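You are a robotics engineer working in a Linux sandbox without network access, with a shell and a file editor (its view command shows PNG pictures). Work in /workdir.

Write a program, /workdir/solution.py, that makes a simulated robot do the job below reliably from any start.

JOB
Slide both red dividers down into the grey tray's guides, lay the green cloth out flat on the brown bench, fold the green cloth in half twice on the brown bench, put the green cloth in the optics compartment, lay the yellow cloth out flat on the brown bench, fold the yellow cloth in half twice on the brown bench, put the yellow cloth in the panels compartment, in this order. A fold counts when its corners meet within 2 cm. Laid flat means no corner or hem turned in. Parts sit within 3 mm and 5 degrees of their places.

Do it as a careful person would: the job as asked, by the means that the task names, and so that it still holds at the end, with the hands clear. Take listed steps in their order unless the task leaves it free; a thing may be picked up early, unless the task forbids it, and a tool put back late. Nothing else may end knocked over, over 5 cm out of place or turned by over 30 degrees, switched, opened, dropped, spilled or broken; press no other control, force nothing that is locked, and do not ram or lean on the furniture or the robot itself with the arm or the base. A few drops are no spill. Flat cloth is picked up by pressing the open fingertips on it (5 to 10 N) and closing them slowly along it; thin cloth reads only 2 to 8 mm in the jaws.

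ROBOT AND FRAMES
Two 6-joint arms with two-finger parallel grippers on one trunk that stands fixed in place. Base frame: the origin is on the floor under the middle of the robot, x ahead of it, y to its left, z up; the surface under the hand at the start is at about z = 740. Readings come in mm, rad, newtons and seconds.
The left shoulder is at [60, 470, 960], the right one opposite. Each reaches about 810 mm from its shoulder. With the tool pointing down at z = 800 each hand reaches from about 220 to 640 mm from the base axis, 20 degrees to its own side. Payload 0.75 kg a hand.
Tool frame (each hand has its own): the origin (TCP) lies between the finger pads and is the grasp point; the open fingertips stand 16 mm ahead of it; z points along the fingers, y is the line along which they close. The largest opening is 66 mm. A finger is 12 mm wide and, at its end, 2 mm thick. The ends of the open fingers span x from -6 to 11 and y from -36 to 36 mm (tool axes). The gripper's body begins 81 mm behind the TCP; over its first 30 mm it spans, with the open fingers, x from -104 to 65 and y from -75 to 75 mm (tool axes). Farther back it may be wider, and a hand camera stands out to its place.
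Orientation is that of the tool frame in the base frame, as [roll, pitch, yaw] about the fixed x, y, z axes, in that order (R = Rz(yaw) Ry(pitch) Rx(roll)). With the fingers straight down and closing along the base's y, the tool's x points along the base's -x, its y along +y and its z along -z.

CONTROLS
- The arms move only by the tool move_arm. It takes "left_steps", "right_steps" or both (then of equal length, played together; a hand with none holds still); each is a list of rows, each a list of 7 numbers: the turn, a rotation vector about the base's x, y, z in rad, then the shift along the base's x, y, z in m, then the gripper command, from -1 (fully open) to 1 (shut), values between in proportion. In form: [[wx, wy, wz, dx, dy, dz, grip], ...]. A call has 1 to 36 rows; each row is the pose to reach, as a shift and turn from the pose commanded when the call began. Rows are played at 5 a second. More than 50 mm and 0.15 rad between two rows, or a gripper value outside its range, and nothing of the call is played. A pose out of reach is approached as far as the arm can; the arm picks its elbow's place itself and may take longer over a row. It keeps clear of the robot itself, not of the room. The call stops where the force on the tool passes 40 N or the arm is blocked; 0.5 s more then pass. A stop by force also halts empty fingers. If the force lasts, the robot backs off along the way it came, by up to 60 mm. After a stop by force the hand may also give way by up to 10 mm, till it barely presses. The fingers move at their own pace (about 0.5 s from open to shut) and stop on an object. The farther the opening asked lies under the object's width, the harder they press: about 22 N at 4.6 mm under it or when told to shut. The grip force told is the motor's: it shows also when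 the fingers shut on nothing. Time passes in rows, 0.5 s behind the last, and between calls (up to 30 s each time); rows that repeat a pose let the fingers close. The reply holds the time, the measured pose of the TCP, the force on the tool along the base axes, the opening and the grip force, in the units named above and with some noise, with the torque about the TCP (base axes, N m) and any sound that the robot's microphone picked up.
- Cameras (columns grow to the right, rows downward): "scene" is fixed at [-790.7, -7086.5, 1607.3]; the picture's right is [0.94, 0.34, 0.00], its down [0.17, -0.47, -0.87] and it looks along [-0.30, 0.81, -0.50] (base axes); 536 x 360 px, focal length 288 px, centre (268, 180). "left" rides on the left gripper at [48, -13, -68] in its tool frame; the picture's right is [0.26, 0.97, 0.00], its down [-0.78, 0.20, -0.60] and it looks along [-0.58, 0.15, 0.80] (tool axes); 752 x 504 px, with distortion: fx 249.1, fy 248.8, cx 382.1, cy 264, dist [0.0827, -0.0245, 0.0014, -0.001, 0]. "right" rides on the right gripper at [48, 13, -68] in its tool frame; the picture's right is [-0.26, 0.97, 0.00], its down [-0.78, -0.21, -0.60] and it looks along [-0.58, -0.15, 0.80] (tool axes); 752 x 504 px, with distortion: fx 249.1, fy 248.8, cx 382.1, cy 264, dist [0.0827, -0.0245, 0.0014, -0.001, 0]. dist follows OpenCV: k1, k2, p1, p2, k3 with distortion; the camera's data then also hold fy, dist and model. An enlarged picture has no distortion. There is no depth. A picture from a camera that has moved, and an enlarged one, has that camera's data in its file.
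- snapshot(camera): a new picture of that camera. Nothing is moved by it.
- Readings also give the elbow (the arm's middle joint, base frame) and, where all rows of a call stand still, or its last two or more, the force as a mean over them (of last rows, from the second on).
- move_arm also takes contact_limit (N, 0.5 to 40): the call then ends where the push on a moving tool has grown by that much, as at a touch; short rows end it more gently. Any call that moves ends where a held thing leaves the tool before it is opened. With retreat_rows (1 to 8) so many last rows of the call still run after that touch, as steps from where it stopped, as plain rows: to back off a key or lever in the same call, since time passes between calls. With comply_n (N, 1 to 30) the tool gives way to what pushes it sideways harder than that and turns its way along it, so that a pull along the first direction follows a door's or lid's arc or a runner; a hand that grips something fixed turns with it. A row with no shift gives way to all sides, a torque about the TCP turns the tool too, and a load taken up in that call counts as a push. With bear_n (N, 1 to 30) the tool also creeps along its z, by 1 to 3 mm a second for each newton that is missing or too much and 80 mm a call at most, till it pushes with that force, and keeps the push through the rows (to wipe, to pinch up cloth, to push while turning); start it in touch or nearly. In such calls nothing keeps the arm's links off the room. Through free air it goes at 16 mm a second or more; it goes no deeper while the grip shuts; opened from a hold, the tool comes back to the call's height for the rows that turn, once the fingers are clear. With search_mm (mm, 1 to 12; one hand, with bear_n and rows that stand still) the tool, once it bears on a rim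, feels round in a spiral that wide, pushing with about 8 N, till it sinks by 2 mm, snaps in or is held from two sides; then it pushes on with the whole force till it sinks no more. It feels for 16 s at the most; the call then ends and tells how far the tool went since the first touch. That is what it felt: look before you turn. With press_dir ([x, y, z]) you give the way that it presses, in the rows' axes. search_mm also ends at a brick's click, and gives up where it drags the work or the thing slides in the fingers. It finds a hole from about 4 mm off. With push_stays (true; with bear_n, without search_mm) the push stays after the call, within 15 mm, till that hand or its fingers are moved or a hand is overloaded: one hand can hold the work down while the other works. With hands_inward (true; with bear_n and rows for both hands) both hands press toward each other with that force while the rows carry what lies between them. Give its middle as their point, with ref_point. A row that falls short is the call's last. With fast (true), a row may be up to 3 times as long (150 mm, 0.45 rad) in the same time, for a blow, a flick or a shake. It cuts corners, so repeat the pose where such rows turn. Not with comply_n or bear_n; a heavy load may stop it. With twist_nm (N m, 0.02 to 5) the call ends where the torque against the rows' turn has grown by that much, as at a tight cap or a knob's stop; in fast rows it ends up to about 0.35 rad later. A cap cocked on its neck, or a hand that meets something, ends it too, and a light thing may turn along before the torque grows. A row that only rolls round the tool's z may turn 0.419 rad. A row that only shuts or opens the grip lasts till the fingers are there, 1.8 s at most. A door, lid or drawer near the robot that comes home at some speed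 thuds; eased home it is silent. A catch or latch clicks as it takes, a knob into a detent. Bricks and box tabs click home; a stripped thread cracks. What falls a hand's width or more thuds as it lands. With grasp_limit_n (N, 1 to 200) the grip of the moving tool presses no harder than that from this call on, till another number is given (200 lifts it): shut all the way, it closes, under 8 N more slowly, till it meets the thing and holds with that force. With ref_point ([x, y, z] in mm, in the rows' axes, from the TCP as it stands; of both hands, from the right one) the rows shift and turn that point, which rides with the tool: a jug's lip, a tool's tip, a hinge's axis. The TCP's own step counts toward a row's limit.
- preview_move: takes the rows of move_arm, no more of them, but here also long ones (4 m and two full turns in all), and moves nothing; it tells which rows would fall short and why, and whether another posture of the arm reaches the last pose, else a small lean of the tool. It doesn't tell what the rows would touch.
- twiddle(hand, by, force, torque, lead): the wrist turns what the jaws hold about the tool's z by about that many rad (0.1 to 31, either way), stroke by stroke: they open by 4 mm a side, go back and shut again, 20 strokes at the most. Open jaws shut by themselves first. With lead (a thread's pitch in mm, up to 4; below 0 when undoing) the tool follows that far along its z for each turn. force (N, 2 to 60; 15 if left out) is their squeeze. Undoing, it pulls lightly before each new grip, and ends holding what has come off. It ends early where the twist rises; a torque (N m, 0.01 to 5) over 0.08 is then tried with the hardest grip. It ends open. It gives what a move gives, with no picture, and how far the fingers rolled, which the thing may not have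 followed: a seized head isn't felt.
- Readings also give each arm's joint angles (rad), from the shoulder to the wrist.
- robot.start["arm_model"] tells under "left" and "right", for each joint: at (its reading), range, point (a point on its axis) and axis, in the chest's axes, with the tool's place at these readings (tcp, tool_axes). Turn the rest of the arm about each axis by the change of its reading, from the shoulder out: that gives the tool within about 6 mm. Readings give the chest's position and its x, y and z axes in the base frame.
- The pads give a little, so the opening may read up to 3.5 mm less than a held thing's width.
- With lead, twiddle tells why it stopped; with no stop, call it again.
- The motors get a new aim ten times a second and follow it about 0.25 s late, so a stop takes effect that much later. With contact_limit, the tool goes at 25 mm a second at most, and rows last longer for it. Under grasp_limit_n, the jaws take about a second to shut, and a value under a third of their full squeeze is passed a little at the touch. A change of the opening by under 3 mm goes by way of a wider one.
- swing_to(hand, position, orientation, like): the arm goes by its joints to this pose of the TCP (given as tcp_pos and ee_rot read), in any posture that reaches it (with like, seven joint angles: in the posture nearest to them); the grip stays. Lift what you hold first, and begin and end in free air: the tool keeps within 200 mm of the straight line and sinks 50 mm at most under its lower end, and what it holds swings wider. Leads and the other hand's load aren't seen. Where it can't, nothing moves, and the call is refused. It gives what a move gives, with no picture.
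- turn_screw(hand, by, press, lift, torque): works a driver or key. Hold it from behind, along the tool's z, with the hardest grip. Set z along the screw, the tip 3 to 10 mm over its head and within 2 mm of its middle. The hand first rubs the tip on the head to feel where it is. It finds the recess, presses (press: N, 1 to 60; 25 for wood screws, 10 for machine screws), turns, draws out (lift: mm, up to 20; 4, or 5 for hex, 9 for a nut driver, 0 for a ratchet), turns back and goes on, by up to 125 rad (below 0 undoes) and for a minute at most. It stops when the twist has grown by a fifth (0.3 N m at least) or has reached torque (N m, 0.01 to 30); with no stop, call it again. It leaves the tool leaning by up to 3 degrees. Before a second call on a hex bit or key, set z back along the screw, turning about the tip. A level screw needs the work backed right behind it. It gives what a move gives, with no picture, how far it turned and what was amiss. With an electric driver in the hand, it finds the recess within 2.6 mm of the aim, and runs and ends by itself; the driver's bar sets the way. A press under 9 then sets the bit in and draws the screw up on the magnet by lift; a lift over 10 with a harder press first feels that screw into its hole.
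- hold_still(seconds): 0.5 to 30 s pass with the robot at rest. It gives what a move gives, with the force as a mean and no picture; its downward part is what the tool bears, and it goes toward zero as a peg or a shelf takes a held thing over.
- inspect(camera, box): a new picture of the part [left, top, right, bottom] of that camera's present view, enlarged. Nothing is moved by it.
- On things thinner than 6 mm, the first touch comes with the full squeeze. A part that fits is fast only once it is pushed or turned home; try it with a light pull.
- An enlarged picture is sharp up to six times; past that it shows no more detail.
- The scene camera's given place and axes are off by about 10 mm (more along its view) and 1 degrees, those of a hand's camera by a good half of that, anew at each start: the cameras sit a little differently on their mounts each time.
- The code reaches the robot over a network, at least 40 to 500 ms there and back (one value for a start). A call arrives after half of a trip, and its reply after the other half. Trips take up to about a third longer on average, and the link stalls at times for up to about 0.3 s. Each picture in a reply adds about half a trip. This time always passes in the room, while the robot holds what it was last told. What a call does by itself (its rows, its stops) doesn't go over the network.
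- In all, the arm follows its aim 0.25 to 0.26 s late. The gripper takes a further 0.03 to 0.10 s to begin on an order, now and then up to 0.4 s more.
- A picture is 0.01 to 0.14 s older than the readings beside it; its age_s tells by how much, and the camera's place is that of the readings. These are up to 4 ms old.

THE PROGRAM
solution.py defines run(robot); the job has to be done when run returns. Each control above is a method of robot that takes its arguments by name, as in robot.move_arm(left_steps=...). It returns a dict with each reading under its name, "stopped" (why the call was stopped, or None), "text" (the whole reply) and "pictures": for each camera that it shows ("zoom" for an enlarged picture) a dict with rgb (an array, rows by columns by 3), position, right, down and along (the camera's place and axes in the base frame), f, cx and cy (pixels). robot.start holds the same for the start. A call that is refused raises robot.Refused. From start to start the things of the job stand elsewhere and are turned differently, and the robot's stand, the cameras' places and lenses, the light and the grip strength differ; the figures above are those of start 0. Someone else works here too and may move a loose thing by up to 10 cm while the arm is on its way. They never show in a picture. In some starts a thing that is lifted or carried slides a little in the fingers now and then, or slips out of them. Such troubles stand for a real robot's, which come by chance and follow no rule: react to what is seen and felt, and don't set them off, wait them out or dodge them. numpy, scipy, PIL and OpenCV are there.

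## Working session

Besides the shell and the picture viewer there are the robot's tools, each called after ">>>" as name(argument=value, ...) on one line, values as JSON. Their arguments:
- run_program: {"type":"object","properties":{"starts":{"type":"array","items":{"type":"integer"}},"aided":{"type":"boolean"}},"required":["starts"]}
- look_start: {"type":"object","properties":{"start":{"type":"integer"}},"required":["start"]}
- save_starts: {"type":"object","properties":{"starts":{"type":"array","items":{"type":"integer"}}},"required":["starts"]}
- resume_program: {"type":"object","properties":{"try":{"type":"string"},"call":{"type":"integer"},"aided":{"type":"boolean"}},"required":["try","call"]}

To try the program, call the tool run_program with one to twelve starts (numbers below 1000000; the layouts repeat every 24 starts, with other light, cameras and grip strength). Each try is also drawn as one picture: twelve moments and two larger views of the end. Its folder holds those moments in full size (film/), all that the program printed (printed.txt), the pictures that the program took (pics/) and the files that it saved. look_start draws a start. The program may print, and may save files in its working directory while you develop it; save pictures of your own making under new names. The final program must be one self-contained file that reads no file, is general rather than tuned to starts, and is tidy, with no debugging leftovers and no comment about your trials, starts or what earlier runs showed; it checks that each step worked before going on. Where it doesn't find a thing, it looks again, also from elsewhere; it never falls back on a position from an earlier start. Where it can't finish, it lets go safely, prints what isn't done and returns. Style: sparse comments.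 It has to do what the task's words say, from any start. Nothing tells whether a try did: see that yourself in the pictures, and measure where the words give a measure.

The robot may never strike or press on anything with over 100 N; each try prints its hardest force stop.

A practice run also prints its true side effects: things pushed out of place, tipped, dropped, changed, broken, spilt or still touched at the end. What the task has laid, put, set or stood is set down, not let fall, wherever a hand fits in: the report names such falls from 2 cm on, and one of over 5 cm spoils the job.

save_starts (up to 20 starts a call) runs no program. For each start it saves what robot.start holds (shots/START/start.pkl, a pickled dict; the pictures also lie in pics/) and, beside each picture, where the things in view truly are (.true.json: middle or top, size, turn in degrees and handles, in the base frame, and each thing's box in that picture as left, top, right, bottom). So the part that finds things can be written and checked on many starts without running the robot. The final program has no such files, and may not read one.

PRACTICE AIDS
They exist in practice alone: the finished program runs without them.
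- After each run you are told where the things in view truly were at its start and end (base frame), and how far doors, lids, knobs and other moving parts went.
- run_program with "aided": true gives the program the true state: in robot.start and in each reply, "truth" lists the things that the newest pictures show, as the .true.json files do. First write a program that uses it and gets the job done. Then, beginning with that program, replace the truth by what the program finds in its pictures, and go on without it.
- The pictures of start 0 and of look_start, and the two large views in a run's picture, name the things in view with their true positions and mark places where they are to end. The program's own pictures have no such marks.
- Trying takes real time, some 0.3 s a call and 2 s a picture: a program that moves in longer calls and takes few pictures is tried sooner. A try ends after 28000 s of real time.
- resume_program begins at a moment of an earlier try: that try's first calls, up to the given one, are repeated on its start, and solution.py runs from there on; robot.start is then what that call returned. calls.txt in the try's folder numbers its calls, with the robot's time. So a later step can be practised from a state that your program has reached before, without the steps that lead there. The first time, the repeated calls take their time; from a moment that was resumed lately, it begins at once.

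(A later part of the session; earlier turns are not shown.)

```bash
cd /workdir; cat src/p0*; cat src/p1*; cat src/p2*
```

```text
"""Sets two dividers into a tray, then spreads, folds and stows two cloths.

Lengths are in mm and angles in rad. The arms' readings are corrected by a model that is
fitted, at each start, to the edges of the bench, the tray and the fingers in the pictures.
"""
from contextlib import suppress
from itertools import permutations

import cv2
import numpy as np
from scipy.ndimage import gaussian_filter1d, map_coordinates
from scipy.spatial.transform import Rotation

BENCH_Z = 740.0
TRAY_HALF = np.array([201.0, 94.0, 17.0])
TRAY_FLOOR = BENCH_Z + 4
SLOT_OFFSET = 20.7
COMPARTMENT_OFFSET = 112.0
DIVIDER_HALF = np.array([89.5, 6.0, 22.0])
MAX_OPENING = 66.0
UP = np.array([0.0, 0.0, 1.0])
TOOL_DOWN = np.diag([-1.0, 1.0, -1.0])


class Failure(Exception):
    """A step that could not be completed."""


def vec(*values):
    return np.array(values, float)


def norm(v):
    return np.linalg.norm(v, axis=-1)


def unit(v):
    return v / np.maximum(norm(v), 1e-12)[..., None]


def wrap(angle, period=2 * np.pi):
    return (angle + period / 2) % period - period / 2


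def heading(v):
    return np.arctan2(v[..., 1], v[..., 0])


def direction(angle):
    return np.stack([np.cos(angle), np.sin(angle)], -1)


def across(v):
    return np.stack([-v[..., 1], v[..., 0]], -1)


def raised(xy, height=0.0):
    """The point at this height above the bench."""
    xy = np.asarray(xy, float)[..., :2]
    return np.concatenate([xy, np.full(xy.shape[:-1] + (1,), BENCH_Z + height)], -1)


def rot(w):
    return Rotation.from_rotvec(w).as_matrix()


def rot_z(angle):
    return rot(UP * angle)


def rotvec(R):
    return Rotation.from_matrix(R).as_rotvec()


def apply(R, v):
    return (R @ v[..., None])[..., 0]


def orthonormal(R):
    u, _, v = np.linalg.svd(R)
    return u @ v


def tool_rotation(yaw, lean=(0.0, 0.0)):
    """Fingers down and the camera facing yaw, then the fingertips swung by the vector lean."""
    return rot(vec(lean[1], -lean[0], 0)) @ rot_z(yaw) @ TOOL_DOWN


def yaw_and_lean(R):
    lean = unit(R[:2, 2]) * np.arccos(np.clip(-R[2, 2], -1, 1))
    return heading(-(rot(vec(-lean[1], lean[0], 0)) @ R)[:, 0]), lean


CORNER_SIGNS = np.array([[x, y, z] for x in (-1, 1) for y in (-1, 1) for z in (-1, 1)], float)


class Box:
    def __init__(self, centre, R, half):
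        self.centre, self.R, self.half = np.array(centre, float), R, np.array(half, float)

    def corners(self):
        return self.centre + (CORNER_SIGNS * self.half) @ self.R.T

    def local(self, points):
        return (points - self.centre) @ self.R

    def moved(self, shift, turn=(0.0, 0.0, 0.0)):
        return Box(self.centre + shift, rot(np.array(turn, float)) @ self.R, self.half)

    def clearance(self, xy):
        """Distance in the plan from the box's footprint, negative inside."""
        axes = unit(self.R[:2, 0])
        axes = np.stack([axes, across(axes)], 1)
        half = np.abs((self.corners() - self.centre)[:, :2] @ axes).max(0)
        d = np.abs((np.asarray(xy)[..., :2] - self.centre[:2]) @ axes) - half
        return norm(np.maximum(d, 0)) + np.minimum(d.max(-1), 0)

    def outline(self, eye):
        """Corner index pairs of the silhouette, ordered so that their planes face outward."""
        seen, corners, pairs = self.local(eye), self.corners(), []
        for i, signs in enumerate(CORNER_SIGNS):
            for axis in range(3):
                faces = np.delete(signs * seen > self.half, axis)
                if signs[axis] < 0 and faces[0] != faces[1]:
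                    j = i + (4 >> axis)
                    inward = np.cross(corners[i] - eye, corners[j] - eye) @ (self.centre - eye) > 0
                    pairs.append((j, i) if inward else (i, j))
        return np.array(pairs, int).reshape(-1, 2)


def robust_fit(residuals, x, spread, scale, prior=0.0, weight=1.0, steps=3):
    """Gauss-Newton with a Cauchy loss of width scale and a Gaussian prior of this spread."""
    x, spread = np.array(x, float), np.array(spread, float)
    for _ in range(steps):
        r = residuals(x)
        J = np.stack([(residuals(x + d) - r) / 1e-4 for d in np.diag(spread * 1e-4)], 1)
        w = weight / (scale ** 2 + r ** 2)
        H = J.T @ (J * w[:, None]) + np.eye(len(x))
        x -= spread * np.linalg.solve(H, J.T @ (w * r) + (x - prior) / spread)
    return x
JOINTS = [0, 1, 3, 4, 5, 6]
TIP = vec(3, 0, 16)
# Joint offsets, sag of four joints, shift and tilt of the shoulder, shift and turn of the camera.
ERROR_SPREAD = np.r_[0.03, 0.03, 0.03, 0.07, 0.05, 0.09, [0.006] * 4, 15, 10, 10, 0.015, 0.015,
                     1.0, 1.0, 1.5, [0.007] * 3]

# How far a joint trails its command by friction, sinks under the arm's weight, and gives to 1 N mm.
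DEAD_BAND = vec(4.3, 10, 7, 1, 2, 4) / 1000
SAG = vec(0, 7, 5.5, 0, 3, 0) / 1000
GIVE = 4e-6

# Spheres round a hand, from its fingertips: centre and radius.
HAND_SPHERES = np.array([[0, 0, -15, 25], [0, 25, -60, 33], [0, -25, -60, 33], [0, 50, -108, 30], [0, -50, -108, 30],
                         [-75, 0, -112, 35], [42, 0, -92, 28], [0, 0, -115, 50], [0, 0, -170, 45], [0, 0, -216, 45]], float)
# The robot keeps its hands ahead of its stand, up to this height.
STAND_FRONT, STAND_TOP = 168.0, 900.0


class Arm:
    """One arm's kinematics. Poses are those of the point between the fingertips' ends."""

    def __init__(self, name, start):
        model, chest = start["arm_model"][name], np.array(start["chest position"])
        self.name = name
        self.side = 1 if name == "left" else -1
        self.at = np.array(model["at"])[JOINTS]
        self.limits = np.array(model["range"])[JOINTS]
        self.axes = unit(np.array(model["axis"])[JOINTS])
        self.points = np.array(model["point"])[JOINTS] + chest
        self.tcp = np.array(model["tcp"]) + chest
        self.shoulder = self.points[1]
        upper = self.points[2] - self.shoulder
        self.links = norm(np.diff([self.shoulder, self.points[2], self.points[4], self.tcp], axis=0))
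        self.crank = np.arctan2(norm(upper[:2]), upper[2]) - self.at[1]
        self.errors = np.zeros(len(ERROR_SPREAD))
        self.read(start)
        self.lead, self.aimed = np.zeros(6), self.fine_q
        camera = start["pictures"][name]
        self.told_mount = (self.read_R.T @ (camera["position"] - self.read_p), self.read_R.T @ camera_axes(camera))
        self.mount = self.told_mount
        self.opening, self.push = MAX_OPENING, 0.0

    def read(self, reply):
        self.q = np.array(reply[self.name + "_joint angles"])[JOINTS]
        self.read_p = np.array(reply[self.name + "_tcp_pos"], float)
        self.read_R = Rotation.from_euler("xyz", reply[self.name + "_ee_rot"]).as_matrix()
        self.fine_q = self.joints(self.read_p, self.read_R)[0]
        self.width = reply[self.name + "_width"]
        self.force = np.array(reply[self.name + "_wrist_force"], float)

    def follow(self, picture):
        """Brings the pose up to date from the camera's place in a new picture."""
        self.read_R = camera_axes(picture) @ self.told_mount[1].T
        self.read_p = picture["position"] - self.read_R @ self.told_mount[0]
        self.fine_q = self.joints(self.read_p, self.read_R)[0]

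    def posture(self, q):
        """Joint axes, points on them, and the weight's torque about each."""
        R, t, axes, points = np.eye(3), np.zeros(3), [], []
        for axis, point, turn in zip(self.axes, self.points, rot(self.axes * (q - self.at)[:, None])):
            axes.append(R @ axis)
            points.append(R @ point + t)
            t, R = t + R @ (point - turn @ point), R @ turn
        axes, points = np.array(axes), np.array(points)
        masses = (points[[1, 2, 4]] + [points[2], points[4], R @ self.tcp + t]) / 2
        levers = np.array([(masses[first:] - points[j]).sum(0) for j, first in enumerate([0, 0, 1, 1, 2, 2])])
        return axes, points, (np.cross(levers, -UP) * axes).sum(1) / [300, 300, 300, 100, 100, 100]

    def true_camera(self, posture, p, R, errors):
        """The camera's true pose from its told one; takes stacks of poses as well."""
        axes, points, torque = posture
        offsets = errors[:6] + torque * np.r_[0, errors[6:10], 0]
        p, R = p + R @ errors[15:18], R @ rot(errors[18:21])
        for j in range(5, -1, -1):
            turn = rot(axes[..., j, :] * offsets[..., j, None])
            p, R = points[..., j, :] + apply(turn, p - points[..., j, :]), turn @ R
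        tilt = rot(np.r_[errors[13:15], 0])
        return self.shoulder + apply(tilt, p - self.shoulder) + errors[10:13], tilt @ R

    def true_pose(self, q, p, R):
        p, R = self.true_camera(self.posture(q), p + R @ self.told_mount[0], R @ self.told_mount[1], self.errors)
        R = R @ self.mount[1].T
        return p + R @ (TIP - self.mount[0]), R

    @property
    def pose(self):
        return self.true_pose(self.q, self.read_p, self.read_R)

    @property
    def tip(self):
        return self.pose[0]

    def joints(self, tcp, R):
        """Joint angles for a pose as read, and the reach left over."""
        upper, fore, hand = self.links
        w = tcp - hand * R[:, 2] - self.shoulder
        spare = upper + fore - norm(w)
        d = np.clip(norm(w), 50, upper + fore - 1e-3)
        line, swing = np.arctan2(norm(w[:2]), w[2]), heading(w)
        lift = line - np.arccos((upper ** 2 + d ** 2 - fore ** 2) / (2 * upper * d)) - self.crank
        slope = line + np.arccos((fore ** 2 + d ** 2 - upper ** 2) / (2 * fore * d))
        along = np.r_[np.sin(slope) * direction(swing), np.cos(slope)]
        level = np.r_[across(direction(swing)), 0]
        hinge = unit(np.cross(along, R[:, 2]))
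        roll = np.arctan2(np.cross(level, hinge) @ along, level @ hinge)
        spin = np.arctan2(np.cross(hinge, R[:, 1]) @ R[:, 2], hinge @ R[:, 1])
        pitch = np.arccos(np.clip(along @ R[:, 2], -1, 1))
        return vec(swing, lift, slope - lift, roll, pitch, spin) * [-self.side, 1, 1, -self.side, 1, -self.side], spare

    def reading_for(self, tip, R, rounds=2):
        """The pose to read when the fingertips truly are at this one."""
        read_p, read_R = tip - R @ TIP, R
        for _ in range(rounds):
            true_p, true_R = self.true_pose(self.joints(read_p, read_R)[0], read_p, read_R)
            turn = R @ true_R.T
            read_p, read_R = tip + turn @ (read_p - true_p), turn @ read_R
        return read_p, read_R

    def commands(self, rows):
        """The present command, then those under which the soft joints follow these poses and push down."""
        self.lead = np.clip(self.lead + self.aimed - self.fine_q, -DEAD_BAND, DEAD_BAND)
        self.aimed, aims = self.fine_q, []
        for p, R, _, push in [(self.read_p, self.read_R, self.opening, self.push)] + rows:
            q = self.joints(p, R)[0]
            self.lead = np.clip(self.lead + 6 * (q - self.aimed), -DEAD_BAND, DEAD_BAND)
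            self.aimed = q
            axes, points, torque = self.posture(q)
            levers = np.cross(axes, p + R @ TIP - points)[:, 2]
            turns = axes * (self.lead - SAG * torque - GIVE * push * levers)[:, None]
            aims.append((p + np.cross(turns, p - points).sum(0), rot(turns.sum(0)) @ R))
        return aims

    def arrived(self, origin, stopped):
        """A joint that has moved far trails by its dead band, wherever it came to rest."""
        slid = np.clip(np.abs(self.fine_q - origin) / (5 * DEAD_BAND), 0, 1)
        self.aimed = self.aimed + slid * (self.fine_q - self.aimed)
        if stopped:
            self.lead, self.aimed, self.push = np.zeros(6), self.fine_q, 0.0

    def ease(self, tip, R, exact=False):
        """How well a pose can be taken: below 0 it can't, from 1 on with room to spare."""
        q, spare = self.joints(*(self.reading_for(tip, R, 1) if exact else (tip - R @ TIP, R)))
        room = np.minimum(q - self.limits[:, 0], self.limits[:, 1] - q).min()
        return min((spare - (6 if exact else 14)) / 20, (room - 0.15) / 0.3, (q[4] - 0.25) / 0.3,
                   (1.5 - abs(q[3])) / 0.5, stand_gap(tip, R) / 20)

    def within_reach(self, p, R):
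        q, spare = self.joints(p, R)
        return spare > -2 and (q > self.limits[:, 0]).all() and (q < self.limits[:, 1]).all()

    def bearing(self, point):
        return heading(point[:2] - self.shoulder[:2])

    def reaching(self, tip, yaw, max_lean=0.65, wanted=0.6, lean=(0.0, 0.0), outward=None):
        """The orientation nearest to the one asked in which the point is reached, or None."""
        outward = direction(self.bearing(tip)) if outward is None else outward
        best, found = 0.0, None
        for extra in sorted(np.arange(-0.3, max_lean + 0.01, 0.05), key=abs):
            total = np.array(lean) + extra * outward
            if norm(total) <= max_lean + 0.01:
                R = tool_rotation(yaw, total)
                ease = self.ease(tip, R)
                if ease >= wanted:
                    return R
                if ease > best:
                    best, found = ease, R
        return found

    def between(self, start, end, share):
        """Poses on the way, turning so that the wrist doesn't pass its limit."""
        states = []
        for p, R in (start, end):
            yaw, lean = yaw_and_lean(R)
            bearing = self.bearing(p - R[:, 2] * self.links[2])
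            states.append(np.r_[p, bearing + wrap(yaw - bearing), lean])
        return [(s[:3], tool_rotation(s[3], s[4:])) for s in states[0] + np.outer(share, states[1] - states[0])]


def camera_axes(picture):
    return orthonormal(np.stack([picture["right"], picture["down"], picture["along"]], 1))


def grip_value(opening):
    return float(np.clip(1 - 2 * opening / MAX_OPENING, -1, 1))


def hands_gap(pose, other):
    a, b = (p + HAND_SPHERES[:, :3] @ R.T for p, R in (pose[:2], other[:2]))
    return (norm(a[:, None] - b) - HAND_SPHERES[:, 3, None] - HAND_SPHERES[:, 3]).min()


def stand_gap(tip, R):
    centres, radii = tip + HAND_SPHERES[:-1, :3] @ R.T, HAND_SPHERES[:-1, 3]
    return (np.maximum(centres[:, 0] - STAND_FRONT, centres[:, 2] - STAND_TOP) - radii).min()


class Motion:
    """Moves the hands, in true coordinates."""

    def __init__(self, robot):
        self.robot = robot
        self.left, self.right = self.arms = [Arm(name, robot.start) for name in ("left", "right")]
        self.stopped = None

    def other(self, arm):
        return self.left if arm is self.right else self.right

    def note(self, reply):
        self.stopped = reply["stopped"]
        for arm in self.arms:
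            arm.read(reply)
        trace_reply(self, reply)  #dbg

    def play(self, tracks, **options):
        """Plays, for each arm, rows of (position, orientation, opening, push) in its readings' terms.

        Cloth that shifts in the fingers can end a call as if it had left them; the rows then go on.
        """
        for _ in range(5):
            if self.send(tracks, **options) or "left the tool" not in self.stopped:
                break
< truncated 57 characters >ead_p) + abs(row[2] - arm.width) for row in track]
                                     for arm, track in tracks.items()], 0))
            tracks = {arm: track[done:] for arm, track in tracks.items()}
        return not self.stopped

    def send(self, tracks, **options):
        origins = {arm: arm.fine_q for arm in tracks}
        aims = {arm: arm.commands(track) for arm, track in tracks.items()}
        for first in range(0, max(map(len, tracks.values())), 36):
            steps = {}
            for arm, track in tracks.items():
                (p0, R0), *poses = aims[arm][first:first + 37]
                openings = [row[2] for row in track[first:first + 36]]
                steps[arm.name + "_steps"] = [[*map(float, np.r_[rotvec(R @ R0.T), (p - p0) / 1000]), grip_value(w)]
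                                              for (p, R), w in zip(poses, openings)]
                arm.opening, arm.push = track[first:first + 36][-1][2:]
            trace_call(steps, options)  #dbg
            reply = self.robot.move_arm(**steps, **options)
            self.note(reply)
            if "out of reach" in reply["text"] and any(norm(arm.read_p - track[:first + 36][-1][0]) > 20
                                                       for arm, track in tracks.items()):
                self.stopped = self.stopped or "fell short"
            if self.stopped:
                break
        for arm in tracks:
            arm.arrived(origins[arm], self.stopped)
        return not self.stopped

    def move(self, paths, step=35.0, turn=0.125, rest=0, push=0.0, **options):
        """Takes each arm along its waypoints (tip, R) or (tip, R, opening), all in time; rests with a push."""
        legs = max(map(len, paths.values()))
        last = {arm: (*arm.pose, arm.opening) for arm in paths}
        tracks = {arm: [] for arm in paths}
        least_gap = min(8, hands_gap(self.left.pose, self.right.pose) - 2)
        for leg in range(legs):
            goals = {arm: (*path[min(leg, len(path) - 1)], last[arm][2])[:3] for arm, path in paths.items()}
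            count = 1
            while True:
                rows, need, ways = {}, 0.0, {arm: [arm.pose] * count for arm in self.arms}
                share = np.arange(1, count + 1) / count
                for arm, goal in goals.items():
                    ways[arm] = arm.between(last[arm][:2], goal[:2], share)
                    poses = [arm.reading_for(*pose) for pose in ways[arm]]
                    rows[arm] = [(*pose, last[arm][2] + s * (goal[2] - last[arm][2]), 0.0) for pose, s in zip(poses, share)]
                    chain = (tracks[arm][-1:] or [(arm.read_p, arm.read_R)]) + poses
                    for a, b in zip(chain, chain[1:]):
                        need = max(need, norm(b[0] - a[0]) / step, norm(rotvec(b[1] @ a[1].T)) / turn)
                if need <= 1.03:
                    break
                if count > 150:
                    raise Failure(f"no smooth way for the {' and '.join(arm.name for arm in paths)} arm")
                count = max(count + 1, min(int(count * need), 4 * count + 8))
            if min(map(hands_gap, *ways.values())) < least_gap:
                raise Failure("the hands would meet")
            for arm in paths:
                if not all(arm.within_reach(*row[:2]) for row in rows[arm][min(2, count - 1):]):
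                    raise Failure(f"the way is out of the {arm.name} arm's reach")
                tracks[arm] += rows[arm]
            last = goals
        return self.play({arm: track + [(*track[-1][:3], push)] * rest for arm, track in tracks.items()}, **options)

    def settle(self, goals, within=1.5, tries=3):
        """Corrects what the soft joints leave of the way to these poses; height counts less."""
        for _ in range(tries):
            off = {arm: [goal] for arm, goal in goals.items() if norm((goal[0] - arm.tip) * [1, 1, 0.5]) > within}
            if not off or not self.move(off, rest=1):
                break

    def set_opening(self, openings, rows=1, **options):
        return self.play({arm: [(arm.read_p, arm.read_R, w, arm.push) for w in np.linspace(arm.opening, goal, rows + 1)[1:]]
                          for arm, goal in openings.items()}, **options)

    def wait(self, seconds):
        self.note(self.robot.hold_still(seconds=seconds))
# Silhouette edges of the finger on the tool's +y side, with the jaws shut.
FINGER_EDGES = np.array([[[17.2, 22.2, -30], [8.1, 1.9, 16]],
                         [[8.1, 0, 16], [-1.8, 0, 16]],
                         [[-1.8, 0, 16], [-22.2, 5.7, -40]]])
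FINGER_PARTS = [np.array([[8.1, 0, 16], [8.1, 2, 16], [-1.8, 0, 16], [17.2, 22.2, -30], [17, 5, -30],
                          [-22.2, 5.7, -40], [-20, 25, -40]]),
                np.array([[15, 5, -22], [16, 20, -24], [21, 6, -33], [21, 28, -33], [26, 7, -44], [26, 36, -44],
                          [26, 7, -56], [26, 38, -56], [-22.2, 5.7, -40], [-34, 8, -70], [-30, 40, -70]], float)]


def sample(image, pixels):
    x = np.clip(np.rint(pixels[..., 0]), 0, image.shape[1] - 1).astype(int)
    y = np.clip(np.rint(pixels[..., 1]), 0, image.shape[0] - 1).astype(int)
    return image[y, x]


def disc(radius):
    return cv2.getStructuringElement(cv2.MORPH_ELLIPSE, (2 * int(radius) + 1,) * 2)


def grown(mask, radius):
    return cv2.dilate(mask.astype(np.uint8), disc(radius)) > 0


def shrunk(mask, radius):
    return cv2.erode(mask.astype(np.uint8), disc(radius)) > 0


def opened(mask, radius):
    return grown(shrunk(mask, radius), radius)


def blobs(mask, least=1):
    """The connected parts of a mask, the largest first."""
    count, labels, stats, _ = cv2.connectedComponentsWithStats(mask.astype(np.uint8))
    order = sorted(range(1, count), key=lambda i: -stats[i, cv2.CC_STAT_AREA])
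    return [labels == i for i in order[:12] if stats[i, cv2.CC_STAT_AREA] >= least]


def contours(mask, mode=cv2.RETR_LIST):
    return [c[:, 0].astype(float) for c in cv2.findContours(mask.astype(np.uint8), mode, cv2.CHAIN_APPROX_NONE)[0]]


def edge_points(mask, strength, stride):
    """Sub-pixel points on the straighter parts of a mask's outline, and their outward normals."""
    points, normals = [np.zeros((0, 2))], [np.zeros((0, 2))]
    for contour in contours(mask):
        if len(contour) >= 30:
            tangent = np.roll(contour, -4, 0) - np.roll(contour, 4, 0)
            keep = (norm(tangent) > 6.5) & (contour > 5).all(1) & (contour < np.array(mask.shape[::-1]) - 6).all(1)
            points.append(contour[keep][::stride])
            normals.append(across(unit(tangent))[keep][::stride])
    points, normals = np.vstack(points), np.vstack(normals)
    offsets = np.arange(-4, 4.1, 0.5)
    probes = points[:, None] + normals[:, None] * offsets[:, None]
    drop = np.maximum(-np.diff(map_coordinates(strength, [probes[..., 1], probes[..., 0]], order=1)), 0)
    drop = np.maximum(drop - 0.4 * drop.max(1, keepdims=True), 0) + 1e-9
    return points + normals * (drop @ (offsets[:-1] + 0.25) / drop.sum(1))[:, None], normals


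def finger_segments(width):
    near = FINGER_EDGES + [0, width / 2, 0]
    return np.concatenate([near, (near * [1, -1, 1])[:, ::-1]])


class Edges:
    """Edge points as rays in the camera's frame, each with the normal of its edge."""

    def __init__(self, rays, normals):
        self.rays, self.normals = rays, normals

    def misses(self, segments, p, R):
        a, b = (segments[:, 0] - p) @ R, (segments[:, 1] - p) @ R
        planes = unit(np.cross(a, b))
        beside = (self.rays @ np.cross(planes, a).T > 0) & (self.rays @ np.cross(b, planes).T > 0)
        return np.where(beside & (self.normals @ planes.T > 0.85), np.abs(self.rays @ planes.T), np.inf)

    def match(self, segments, p, R, tolerance):
        """The rays that lie near one of the projected segments, and which one each does."""
        misses = self.misses(segments, p, R)
        near = misses.min(1) < tolerance
        return self.rays[near], misses.argmin(1)[near]

    def without(self, segments, p, R, tolerance):
        far = self.misses(segments, p, R).min(1) >= tolerance
        return Edges(self.rays[far], self.normals[far])


def edge_misses(rays, which, segments, p, R):
    return (rays * (unit(np.cross(segments[:, 0] - p, segments[:, 1] - p)) @ R)[which]).sum(1)


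def evened(which, most=10):
    """Weights that keep a long edge from counting for more than a few points."""
    return np.minimum(1, most / np.bincount(which, minlength=1)[which])


def fit_box(box, sights, spread, tolerances, hollow=False):
    """Fits a box to (edges, p, R) sights; spread is that of its shifts and turns in its own axes.

    With hollow, the edges are those of the background, and face into the box.
    """
    def placed(x):
        return box.moved(box.R @ x[:3], box.R @ x[3:])

    x, matches = np.zeros(6), []
    for tolerance in tolerances:
        now, matches = placed(x), []
        for edges, p, R in sights:
            outline = now.outline(p)[:, ::-1 if hollow else 1]
            matches.append((*edges.match(now.corners()[outline], p, R, tolerance), outline, p, R))

        def residuals(y):
            corners = placed(y).corners()
            return np.concatenate([edge_misses(rays, which, corners[outline], p, R)
                                   for rays, which, outline, p, R in matches])

        x = robust_fit(residuals, x, spread, tolerance / 4, steps=2,
                       weight=np.concatenate([evened(match[1], 6) for match in matches]))
    return placed(x), np.concatenate([np.bincount(match[1], minlength=6) for match in matches])


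class View:
    """A hand camera's picture with its true pose."""

    def __init__(self, picture, arm):
        self.arm, self.rgb, self.width = arm, picture["rgb"], arm.width
        self.K = np.array([[picture["f"], 0, picture["cx"]], [0, picture.get("fy", picture["f"]), picture["cy"]],
                           [0, 0, 1.0]])
        self.dist = np.array(picture.get("dist", np.zeros(5)), float)
        self.told = np.array(picture["position"], float), camera_axes(picture)
        self.posture = arm.posture(arm.q)
        self.known_masks = None
        self.place()

    def place(self):
        self.p, self.R = self.arm.true_camera(self.posture, *self.told, self.arm.errors)

    def colours(self):
        """The smoothed picture, its log red/green and green/blue ratios, and its brightness."""
        image = cv2.GaussianBlur(self.rgb.astype(np.float32), (0, 0), 0.9) + 4
        return image, np.log(image[..., 0] / image[..., 1]), np.log(image[..., 1] / image[..., 2]), image.max(2)

    def rays(self, pixels):
        if not len(pixels):
            return np.zeros((0, 3))
        flat = cv2.undistortPointsIter(np.array(pixels, float).reshape(-1, 1, 2), self.K, self.dist, None, None,
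                                       (3, 30, 1e-6))[:, 0]
        return unit(np.c_[flat, np.ones(len(flat))])

    def pixels(self, local):
        depth = np.maximum(local[..., 2], 1e-3)
        x, y = local[..., 0] / depth, local[..., 1] / depth
        r = np.minimum(x * x + y * y, 3.6)
        k1, k2, p1, p2, k3 = self.dist
        bent = np.stack([x * k + 2 * p1 * x * y + p2 * (r + 2 * x * x), y * k + p1 * (r + 2 * y * y) + 2 * p2 * x * y], -1)
        return bent * np.diag(self.K)[:2] + self.K[:2, 2]

    def project(self, points):
        return self.pixels((points - self.p) @ self.R)

    def shows(self, pixels, margin=2):
        return ((pixels >= margin) & (pixels <= np.array(self.rgb.shape[1::-1]) - 1 - margin)).all(-1)

    def on_plane(self, pixels, height=0.0):
        rays = self.rays(pixels) @ self.R.T
        return self.p + rays * ((BENCH_Z + height - self.p[2]) / np.minimum(rays[:, 2], -1e-3))[:, None]

    def fingers(self, margin=3):
        mask = np.zeros(self.rgb.shape[:2], np.uint8)
        p, R = self.arm.mount
        for side in (1, -1):
            for part in FINGER_PARTS:
                local = ((part + [0, self.width / 2, 0]) * [1, side, 1] - p) @ R
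                local[:, 2] = np.maximum(local[:, 2], 3)
                hull = cv2.convexHull((local[:, :2] / local[:, 2:]).astype(np.float32))[:, 0]
                rim = np.linspace(hull, np.roll(hull, -1, 0), 12, axis=1).reshape(-1, 2)
                cv2.fillPoly(mask, [np.rint(self.pixels(np.c_[rim, np.ones(len(rim))])).astype(np.int32)], 1)
        return grown(mask, margin)

    def masks(self):
        """Where the picture shows each of the things, told by colour."""
        if self.known_masks:
            return self.known_masks
        _, u, v, value = self.colours()
        free = ~self.fingers(1)
        wood = (u > 0.07) & (u < 0.5) & (v > 0.09) & (v - 1.6 * u < 0.22) & (value > 45) & free
        masks = {"wood": wood,
                 "red": (u > 0.36) & (v < np.minimum(0.6 * u, u - 0.25)) & (value > 35),
                 "green": (u < -0.12) & (v > 0.08) & (value > 25),
                 "yellow": (v - 1.6 * u > 0.27) & (u > -0.08) & (v > 0.35) & (value > 50)}
        masks = {name: opened(mask, 1) for name, mask in masks.items()}
        masks["grey"] = (np.abs(u) < 0.2) & (u < 0.1) & (v < 0.15) & free
        self.known_masks = masks
        return masks

    def edges(self, points, normals):
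        rays = self.rays(points)
        planes = unit(np.cross(rays, self.rays(points + across(normals)) - rays))
        return Edges(rays, planes * np.sign(((self.rays(points + normals) - rays) * planes).sum(1))[:, None])

    def wood_edges(self):
        image, masks = self.colours()[0], self.masks()
        points, normals = edge_points(masks["wood"], image[..., 0] - image[..., 2], 4)
        outside = points + 4 * normals
        keep = sample(masks["grey"], outside) & ~sample(self.fingers(5), outside)
        return self.edges(points[keep], normals[keep])


class Plan:
    """A grid over the bench, seen from above."""

    def __init__(self, centre, reach, cell):
        self.cell = cell
        self.origin = np.array(centre[:2], float) - reach
        x, y = (np.arange(int(n)) * cell for n in np.broadcast_to(reach, 2) * 2 / cell + 1)
        self.xy = self.origin + np.stack(np.meshgrid(x, y), -1)

    def lookup(self, view, height=0.0):
        """A function that lays a picture's mask onto the grid at this height."""
        pixels = view.project(raised(self.xy, height))
        inside = view.shows(pixels)
        return lambda mask: sample(mask, pixels) & inside

    def world(self, cells):
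        return self.origin + np.asarray(cells) * self.cell

    def cells(self, xy):
        return (np.asarray(xy)[..., :2] - self.origin) / self.cell


def rectangle(xy):
    """Centre, heading of the long side and half sizes of the tightest rectangle."""
    centre, size, angle = cv2.minAreaRect(xy.astype(np.float32))
    yaw = np.radians(angle) + (np.pi / 2 if size[1] > size[0] else 0)
    return np.array(centre, float), wrap(yaw, np.pi), np.sort(size)[::-1] / 2
```

```bash
cd /workdir; cat src/p3*; cat src/p4*; cat src/p7*
```

```text
# Tip position (y to the arm's own side), yaw from the arm's bearing toward its side, outward lean.
SURVEY_POSES = [(330, 250, 1050, 0.5, -0.3), (330, 420, 1000, -1.3, -0.1), (480, 330, 900, -1.7, 0.25),
                (560, 200, 900, -0.6, 0.45), (520, 170, 960, 1.3, 0.3), (400, 150, 880, 2.2, 0.0),
                (340, 170, 900, -0.7, 0.0), (430, 300, 980, 1.7, -0.1), (330, 250, 1040, -0.4, -0.25)]


def fit_mount(arm, views):
    """Finds where the camera sits on the hand, from the outline of the open fingers."""
    brightness = np.percentile([view.colours()[3] for view in views], 75, axis=0).astype(np.float32)
    dark = opened(brightness < 0.55 * np.median(brightness[60:200, 250:500]), 1)
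    edges = views[0].edges(*edge_points(dark, -brightness, 1))
    segments = finger_segments(np.median([view.width for view in views]))
    p0, R0 = arm.told_mount

    def mount(x):
        return p0 + x[:3], R0 @ rot(x[3:])

    best = (0, None)
    for depth in (0, -10, 10):
        x = np.r_[R0[:, 2] * depth, 0, 0, 0]
        for tolerance in (0.15, 0.1, 0.06, 0.03, 0.015, 0.007):
            rays, which = edges.match(segments, *mount(x), tolerance)
            x = robust_fit(lambda y: edge_misses(rays, which, segments, *mount(y)), x, [6, 6, 9] + [0.008] * 3,
                           tolerance / 5, weight=evened(which))
        support = np.minimum(np.bincount(edges.match(segments, *mount(x), 0.004)[1], minlength=6), 40)
        if support.sum() > best[0] and (support > 5).sum() >= 5:
            best = support.sum(), x
    if best[1] is None:
        raise Failure(f"the {arm.name} camera doesn't show its fingers")
    arm.mount = mount(best[1])
    arm.errors[15:] = np.r_[R0.T @ best[1][:3], best[1][3:]]
    trace("mount", arm.name, best)  #dbg


def woodiness(plan, views, height, kinds):
    """From 1 where a cell shows these kinds to -1 where it shows grey; nearer views count more."""
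    wood, grey = np.zeros((2,) + plan.xy.shape[:2])
    for view in views:
        masks, laid = view.masks(), plan.lookup(view, height)
        weight = (300 / norm(raised(plan.xy) - view.p)) ** 4
        wood += weight * laid(np.any([masks[kind] for kind in kinds], axis=0))
        grey += weight * laid(masks["grey"])
    return (wood - grey) / (wood + grey + 1e-9)


class Scene:
    """The bench and the tray, fitted together with both arms' errors."""

    def __init__(self, arms, views):
        self.arms, self.sights = arms, []
        for arm in arms:
            fit_mount(arm, [view for view in views if view.arm is arm])
        self.priors = [np.r_[np.zeros(15), arm.errors[15:]] for arm in arms]
        for view in views:
            view.place()
            self.add(view)
        self.sketch(views)
        self.refine((0.25, 0.18, 0.12, 0.08, 0.05, 0.03, 0.015, 0.008, 0.005))

    def add(self, view):
        self.sights.append((view.arm, view.posture, view.told, view.wood_edges()))

    def sketch(self, views):
        plan = Plan((550, 0), (600, 1100), 5)
        tops = blobs(opened(woodiness(plan, views, 0, ("wood", "green", "yellow", "red")) > 0, 2), 4000)
        if not tops:
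            raise Failure("the bench isn't in sight")
        centre, yaw, half = rectangle(plan.xy[tops[0]])
        self.bench = Box(raised(centre, -15), rot_z(yaw), np.r_[half, 15])
        self.tray = self.sketch_tray(views)

    def sketch_tray(self, views):
        """The tray-sized patch of the bench that shows most grey, with most wood round it."""
        plan = Plan(self.bench.centre, np.ptp(self.bench.corners(), axis=0)[:2] / 2, 6)
        wood = woodiness(plan, views, TRAY_HALF[2], ("wood",)) * (self.bench.clearance(plan.xy) < -15)
        offsets, best = Plan((0, 0), 246, 6).xy, (-np.inf,)
        for yaw in np.arange(-15, 15) * np.pi / 30:
            gap = Box(np.zeros(3), rot_z(yaw), TRAY_HALF).clearance(offsets)
            score = cv2.filter2D(wood, -1, (gap < 30) - 2.0 * (gap < 0), borderType=cv2.BORDER_CONSTANT)
            if score.max() > best[0]:
                best = score.max(), plan.xy.reshape(-1, 2)[score.argmax()], yaw
        return Box(raised(best[1], TRAY_HALF[2]), rot_z(best[2]), TRAY_HALF)

    def track_tray(self, views, guess=None):
        """Measures the tray anew, as it is loose; tells how far it has moved."""
        sights = [(view.wood_edges().without(self.bench.corners()[self.bench.outline(view.p)], view.p, view.R, 0.015),
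                   view.p, view.R) for view in views]
        tray, support = fit_box(guess or self.tray, sights, [30, 30, 0.01, 1e-4, 1e-4, 0.1],
                                (0.3, 0.2, 0.12, 0.06, 0.03, 0.015, 0.008), hollow=True)
        share = support.sum() / max(sum(len(edges.rays) for edges, _, _ in sights), 1)
        moved = norm(tray.corners() - self.tray.corners()).max()
        trace("tray", tray.centre, np.degrees(heading(tray.R[:, 0])), support[support > 0], share, moved, [(t["centre"], t["yaw"]) for t in truth("cloth tray")])  #dbg
        if (support >= 4).sum() < (1 if moved < 3 else 2) or share < 0.5:
            raise Failure("the tray isn't where it was")
        self.tray = tray
        return moved

    def refine(self, tolerances=(0.01, 0.005)):
        size = len(ERROR_SPREAD)
        for tolerance in tolerances:
            groups, weights = [], []
            for arm in self.arms:
                sights = [sight[1:] for sight in self.sights if sight[0] is arm]
                posture = [np.array(part) for part in zip(*(sight[0] for sight in sights))]
                told = [np.array(part) for part in zip(*(sight[1] for sight in sights))]
                rays, pairs, owners = [], [], []
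                for i, (p, R) in enumerate(zip(*arm.true_camera(posture, *told, arm.errors))):
                    outline = np.vstack([self.bench.outline(p), self.tray.outline(p)[:, ::-1] + 8])
                    corners = np.vstack([self.bench.corners(), self.tray.corners()])
                    found, which = sights[i][2].match(corners[outline], p, R, tolerance)
                    rays.append(found)
                    pairs.append(outline[which])
                    owners.append(np.full(len(which), i))
                    weights.append(evened(which, 5))
                groups.append((arm, posture, told, np.vstack(rays), np.vstack(pairs), np.concatenate(owners)))

            def boxes(x):
                bench = self.bench.moved(np.r_[x[:2], 0], UP * x[2])
                bench.half[:2] += x[3:5]
                return bench, self.tray.moved(np.r_[x[5:7], 0], UP * x[7])

            def residuals(x):
                corners, misses = np.vstack([box.corners() for box in boxes(x[2 * size:])]), []
                for errors, (arm, posture, told, rays, pairs, owners) in zip(np.split(x[:2 * size], 2), groups):
                    p, R = arm.true_camera(posture, *told, errors)
                    planes = unit(np.cross(corners[pairs[:, 0]] - p[owners], corners[pairs[:, 1]] - p[owners]))
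                    misses.append((apply(R[owners], rays) * planes).sum(1))
                return np.concatenate(misses)

            x = robust_fit(residuals, np.r_[self.arms[0].errors, self.arms[1].errors, np.zeros(8)],
                           np.r_[ERROR_SPREAD, ERROR_SPREAD, 80, 80, 0.2, 80, 80, 80, 80, 0.2], tolerance / 4,
                           np.r_[self.priors[0], self.priors[1], np.zeros(8)], np.concatenate(weights), steps=2)
            self.misfit = np.median(np.abs(residuals(x)))
            self.support = sum(len(group[3]) for group in groups) / sum(len(sight[3].rays) for sight in self.sights)
            self.bench, self.tray = boxes(x[2 * size:])
            self.arms[0].errors, self.arms[1].errors = np.split(x[:2 * size], 2)
        trace("scene", self.bench.centre, self.bench.half, heading(self.bench.R[:, 0]), self.tray.centre, heading(self.tray.R[:, 0]), "px", self.misfit * 250, self.support)  #dbg
TRAVEL_HEIGHT = 110.0


def survey_pose(arm, x, y, z, yaw, lean):
    tip = vec(x, y * arm.side, z)
    bearing = arm.bearing(tip)
    return tip, tool_rotation(bearing + arm.side * yaw, lean * direction(bearing))


class Cell(Motion):
    """The robot at its bench: looking, and getting about safely."""

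    def __init__(self, robot):
        super().__init__(robot)
        self.scene = None

    def snap(self, arm, around=None):
        """A picture of the arm's camera; given points, only the part that holds them, enlarged."""
        box = None
        if around is not None:
            blank = View(self.robot.start["pictures"][arm.name], arm)
            blank.told = arm.read_p + arm.read_R @ arm.told_mount[0], arm.read_R @ arm.told_mount[1]
            blank.place()
            pixels, size = blank.project(around), np.array(blank.rgb.shape[1::-1])
            zoom = np.clip((size / np.ptp(pixels, axis=0)).min(), 1, 5)
            corner = np.clip((pixels.min(0) + pixels.max(0) - size / zoom) / 2, 0, size - size / zoom)
            box = [int(c) for c in np.r_[corner, corner + size / zoom]] if zoom > 1.3 else None
        reply = self.robot.inspect(camera=arm.name, box=box) if box else self.robot.snapshot(camera=arm.name)
        if not box:
            arm.follow(reply["pictures"][arm.name])
        view = View(reply["pictures"]["zoom" if box else arm.name], arm)
        trace_view(view, reply, "zoom" if box else "snap")  #dbg
        return view

    def survey(self):
        """Looks round from several postures and fits the scene and the arms' errors."""
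        views = []
        for shift in (0.0, 0.3):
            for x, y, z, yaw, lean in SURVEY_POSES:
                self.move({arm: [survey_pose(arm, x, y, z, yaw - shift, lean)] for arm in self.arms}, rest=1)
                views += [self.snap(arm) for arm in self.arms]
            try:
                self.scene = Scene(self.arms, views)
            except Failure as failure:
                print(failure)
                continue
            if self.scene.misfit < 0.0015 and self.scene.support > 0.6:
                for view in views:
                    view.place()
                return views
        raise Failure("the bench and the tray couldn't be measured")

    def rest_pose(self, arm):
        tip = vec(330, 330 * arm.side, BENCH_Z + 240)
        return tip, tool_rotation(arm.bearing(tip))

    def park(self, arm):
        if norm(arm.tip - self.rest_pose(arm)[0]) > 30:
            self.go({arm: self.rest_pose(arm)})

    def route(self, arm, tip, R, *opening, height=TRAVEL_HEIGHT):
        """Waypoints that rise to a safe height, cross, and come down to the pose."""
        here, now = arm.pose
        path, level = [], BENCH_Z + height
        if norm(tip[:2] - here[:2]) > 40 or norm(rotvec(R @ now.T)) > 0.5:
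            if here[2] < level - 10:
                path.append((raised(here, height), now))
            if tip[2] < level - 10:
                path.append((raised(tip, height), R, *opening))
        return path + [(tip, R, *opening)]

    def travel(self, goals, height, **options):
        """Moves the hands together, or one after the other where their ways cross."""
        routes = {arm: self.route(arm, *goal, height=height) for arm, goal in goals.items()}
        plans = [routes] + [routes | {late: [late.pose] * len(routes[early]) + routes[late]}
                            for early, late in permutations(routes, 2)]
        for plan in plans[:-1]:
            with suppress(Failure):
                return self.move(plan, **options)
        return self.move(plans[-1], **options)

    def go(self, goals, height=TRAVEL_HEIGHT, **options):
        if not self.travel(goals, height, **options):
            trace("go stopped")  #dbg
            self.move({arm: [(arm.tip + [25 * (stand_gap(*arm.pose) < 20), 0, 30], arm.pose[1])] for arm in goals})
            if not self.travel(goals, height + 30, **options):
                raise Failure("an arm is blocked on its way")

    def viewpoint(self, arm, target, height=430.0, back=230.0):
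        """A pose with the camera this high and about this far back, the target clear of the fingers."""
        sight = unit(vec(-0.27, 0.11 * arm.side, 0.96))
        for extra in range(0, 500, 20):
            way = direction(arm.bearing(target))
            eye = raised(target[:2] - way * (back + extra), height)
            pitch = np.arctan2(back + extra, eye[2] - target[2]) - np.arctan2(-sight[0], sight[2])
            R = tool_rotation(heading(way), pitch * way) @ rot(vec(np.arcsin(sight[1]), 0, 0))
            tip = eye + R @ (TIP - arm.mount[0])
            if arm.ease(tip, R) > 0.3:
                return tip, R
            if norm(eye[:2] - arm.shoulder[:2]) < 330:
                break
        return self.rest_pose(arm)

    def let_go(self):
        """Opens both hands where they are and draws them up and back."""
        for arm in self.arms:
            if arm.opening < 25:
                self.set_opening({arm: 28}, rows=2)
        self.go({arm: (*self.rest_pose(arm), MAX_OPENING) for arm in self.arms})

    def look_round(self):
        """Pictures of the whole working part of the bench."""
        views = []
        for x, y, z, yaw, lean in (SURVEY_POSES[i] for i in (0, 4, 7, 8)):
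            self.go({arm: survey_pose(arm, x, y, z, yaw, lean) + (MAX_OPENING,) for arm in self.arms}, rest=1)
            views += [self.snap(arm) for arm in self.arms]
        self.scene.track_tray(views, self.scene.sketch_tray(views))
        return views

    def look_into_tray(self):
        """Two pictures from over the tray's middle, facing either way across it."""
        arm, views = self.right, []
        for _ in range(3):
            for way in sorted((1, -1), key=lambda way: way * (arm.pose[1][:, 0] @ self.scene.tray.R[:, 1])):
                facing = way * self.scene.tray.R[:2, 1]
                tip = raised(self.scene.tray.centre[:2] - 50 * facing - 13 * across(facing), 150)
                R = arm.reaching(tip, heading(facing), lean=-0.15 * facing)
                if R is None:
                    raise Failure("the tray is out of reach")
                self.go({arm: (tip, R, MAX_OPENING)}, rest=1)
                views.append(self.snap(arm))
            if self.scene.track_tray(views[-2:]) < 15:
                break
        return views[-2:]
CLOTH_SIDE = 262.0


class Tip:
    """A point that stands out of a silhouette."""

    def __init__(self, index, xy, outward, angle):
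        self.index, self.xy, self.outward, self.angle = index, xy, outward, angle
        # Where a fold crosses a hem the outline is blunt; a corner is square or sharper.
        self.trust = 0.5 * np.clip((2.2 - angle) / 0.55, 0.1, 1)


class Sheet:
    """A cloth's silhouette on the bench, with its outline anticlockwise at every mm."""

    def __init__(self, views, colour, tray, centre, reach=380.0, cell=1.5, height=2.0):
        self.views, self.colour, self.plan = views, colour, Plan(centre, reach, cell)
        cloth, bare = np.zeros((2,) + self.plan.xy.shape[:2], bool)
        on_tray = tray.clearance(self.plan.xy) < 4
        for view in views:
            masks, laid = view.masks(), self.plan.lookup(view, height)
            cloth |= laid(masks[colour])
            bare |= laid(masks["wood"] & ~masks[colour]) | on_tray & laid(~masks[colour] & ~view.fingers(3))
        parts = blobs(opened(cloth & ~bare, 1), 300 / cell ** 2)
        if not parts:
            raise Failure(f"the {colour} cloth isn't in sight")
        self.mask = parts[0]
        self.outline = evenly_spaced(self.plan.world(max(contours(self.mask, cv2.RETR_EXTERNAL), key=len)[::-1]))
        self.sure = sample(grown(bare, 5 / cell), self.plan.cells(self.outline))
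        self.points = self.plan.xy[self.mask]
        self.centre, self.cover = self.points.mean(0), len(self.points) * (cell / CLOTH_SIDE) ** 2

    def tips(self, *first):
        """The outline's convex points: those of the indices given, then the sharpest first."""
        loop, tips = self.outline, []
        chords = [(np.roll(loop, span, 0) - loop, np.roll(loop, -span, 0) - loop) for span in (14, 28)]
        angles = np.mean([(heading(back) - heading(on)) % (2 * np.pi) for back, on in chords], 0)
        for i in [*first, *np.argsort(angles)]:
            if angles[i] > 2.5 and len(tips) > 2:
                break
            if all(abs(wrap(i - tip.index, len(loop))) > 35 for tip in tips):
                tips.append(Tip(i, loop[i], -unit(unit(chords[1][0][i]) + unit(chords[1][1][i])), angles[i]))
        return tips

    def waviness(self, a, b):
        """How far the outline strays from the straight line, from one tip on to another."""
        part = np.roll(self.outline, -a.index, 0)[:(b.index - a.index) % len(self.outline)]
        return np.abs((part - a.xy) @ across(unit(b.xy - a.xy))).max()

    def edge(self, index):
        """A point of the outline, and the way out of the cloth there."""
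        before, point, after = self.outline[(index + np.array([-10, 0, 10])) % len(self.outline)]
        return point, across(unit(before - after))

    def shift_seen(self, view, xy, radius=40.0):
        """How far a close view shows the outline round this point shifted, and how well it fits then."""
        masks = view.masks()
        pixels = np.vstack([np.zeros((0, 2))] + contours(masks[self.colour]))
        keep = sample(grown(masks["wood"] & ~masks[self.colour], 4) & ~view.fingers(5), pixels) & view.shows(pixels, 3)
        points = view.on_plane(pixels[keep], 1.5)[:, :2]
        points = points[norm(points - xy) < radius]
        if len(points) < 20:
            return np.zeros(2), np.inf
        normals, shift = across(unit(np.roll(self.outline, 3, 0) - np.roll(self.outline, -3, 0))), np.zeros(2)
        for scale in (8, 4, 2, 1.5):
            nearest = norm((points - shift)[:, None] - self.outline).argmin(1)
            shift = robust_fit(lambda x: ((points - x - self.outline[nearest]) * normals[nearest]).sum(1), shift, [4, 4],
                               scale, weight=20 / len(points), steps=2)
        return shift, np.median(norm(points - shift - self.outline[nearest]))


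def evenly_spaced(loop):
    loop = gaussian_filter1d(loop, 1.0, axis=0, mode="wrap")
    loop = np.vstack([loop, loop[:1]])
    way = np.r_[0, np.cumsum(norm(np.diff(loop, axis=0)))]
    at = np.arange(0, way[-1])
    return np.stack([np.interp(at, way, loop[:, 0]), np.interp(at, way, loop[:, 1])], 1)


def quadrangle(outline):
    """The corners of the four lines that follow an outline best: far left, near left, near right, far right."""
    centre, yaw, half = rectangle(outline)
    if abs(yaw) > np.pi / 4:
        yaw, half = wrap(yaw, np.pi / 2), half[::-1]
    lines = []
    for k in range(4):
        normal = direction(yaw + k * np.pi / 2)
        along, out = (outline - centre) @ across(normal), (outline - centre) @ normal
        keep = (np.abs(along) < 0.85 * half[1 - k % 2]) & (out > 0.6 * half[k % 2])
        x = vec(half[k % 2], 0)
        for scale in (10, 4, 2):
            x = robust_fit(lambda y: out[keep] - y[0] - y[1] * along[keep], x, [50, 0.3], scale, prior=x)
        lines.append(np.r_[normal - x[1] * across(normal), x[0]])
    return np.array([centre + np.linalg.solve([a[:2], b[:2]], [a[2], b[2]]) for a, b in zip(lines, lines[1:] + lines[:1])])


def side_lengths(corners):
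    return norm(np.roll(corners, -1, 0) - corners)


def hang_length(view, colour, top):
    """How far a cloth hangs below the point that holds it."""
    parts = blobs(view.masks()[colour], 60)
    if not parts:
        raise Failure(f"the {colour} cloth isn't in sight")
    rays, facing = view.rays(np.vstack(contours(parts[0]))) @ view.R.T, unit((top - view.p) * [1, 1, 0])
    points = view.p + rays * ((top - view.p) @ facing / np.maximum(rays @ facing, 1e-3))[:, None]
    return top[2] - points[:, 2].min()
```

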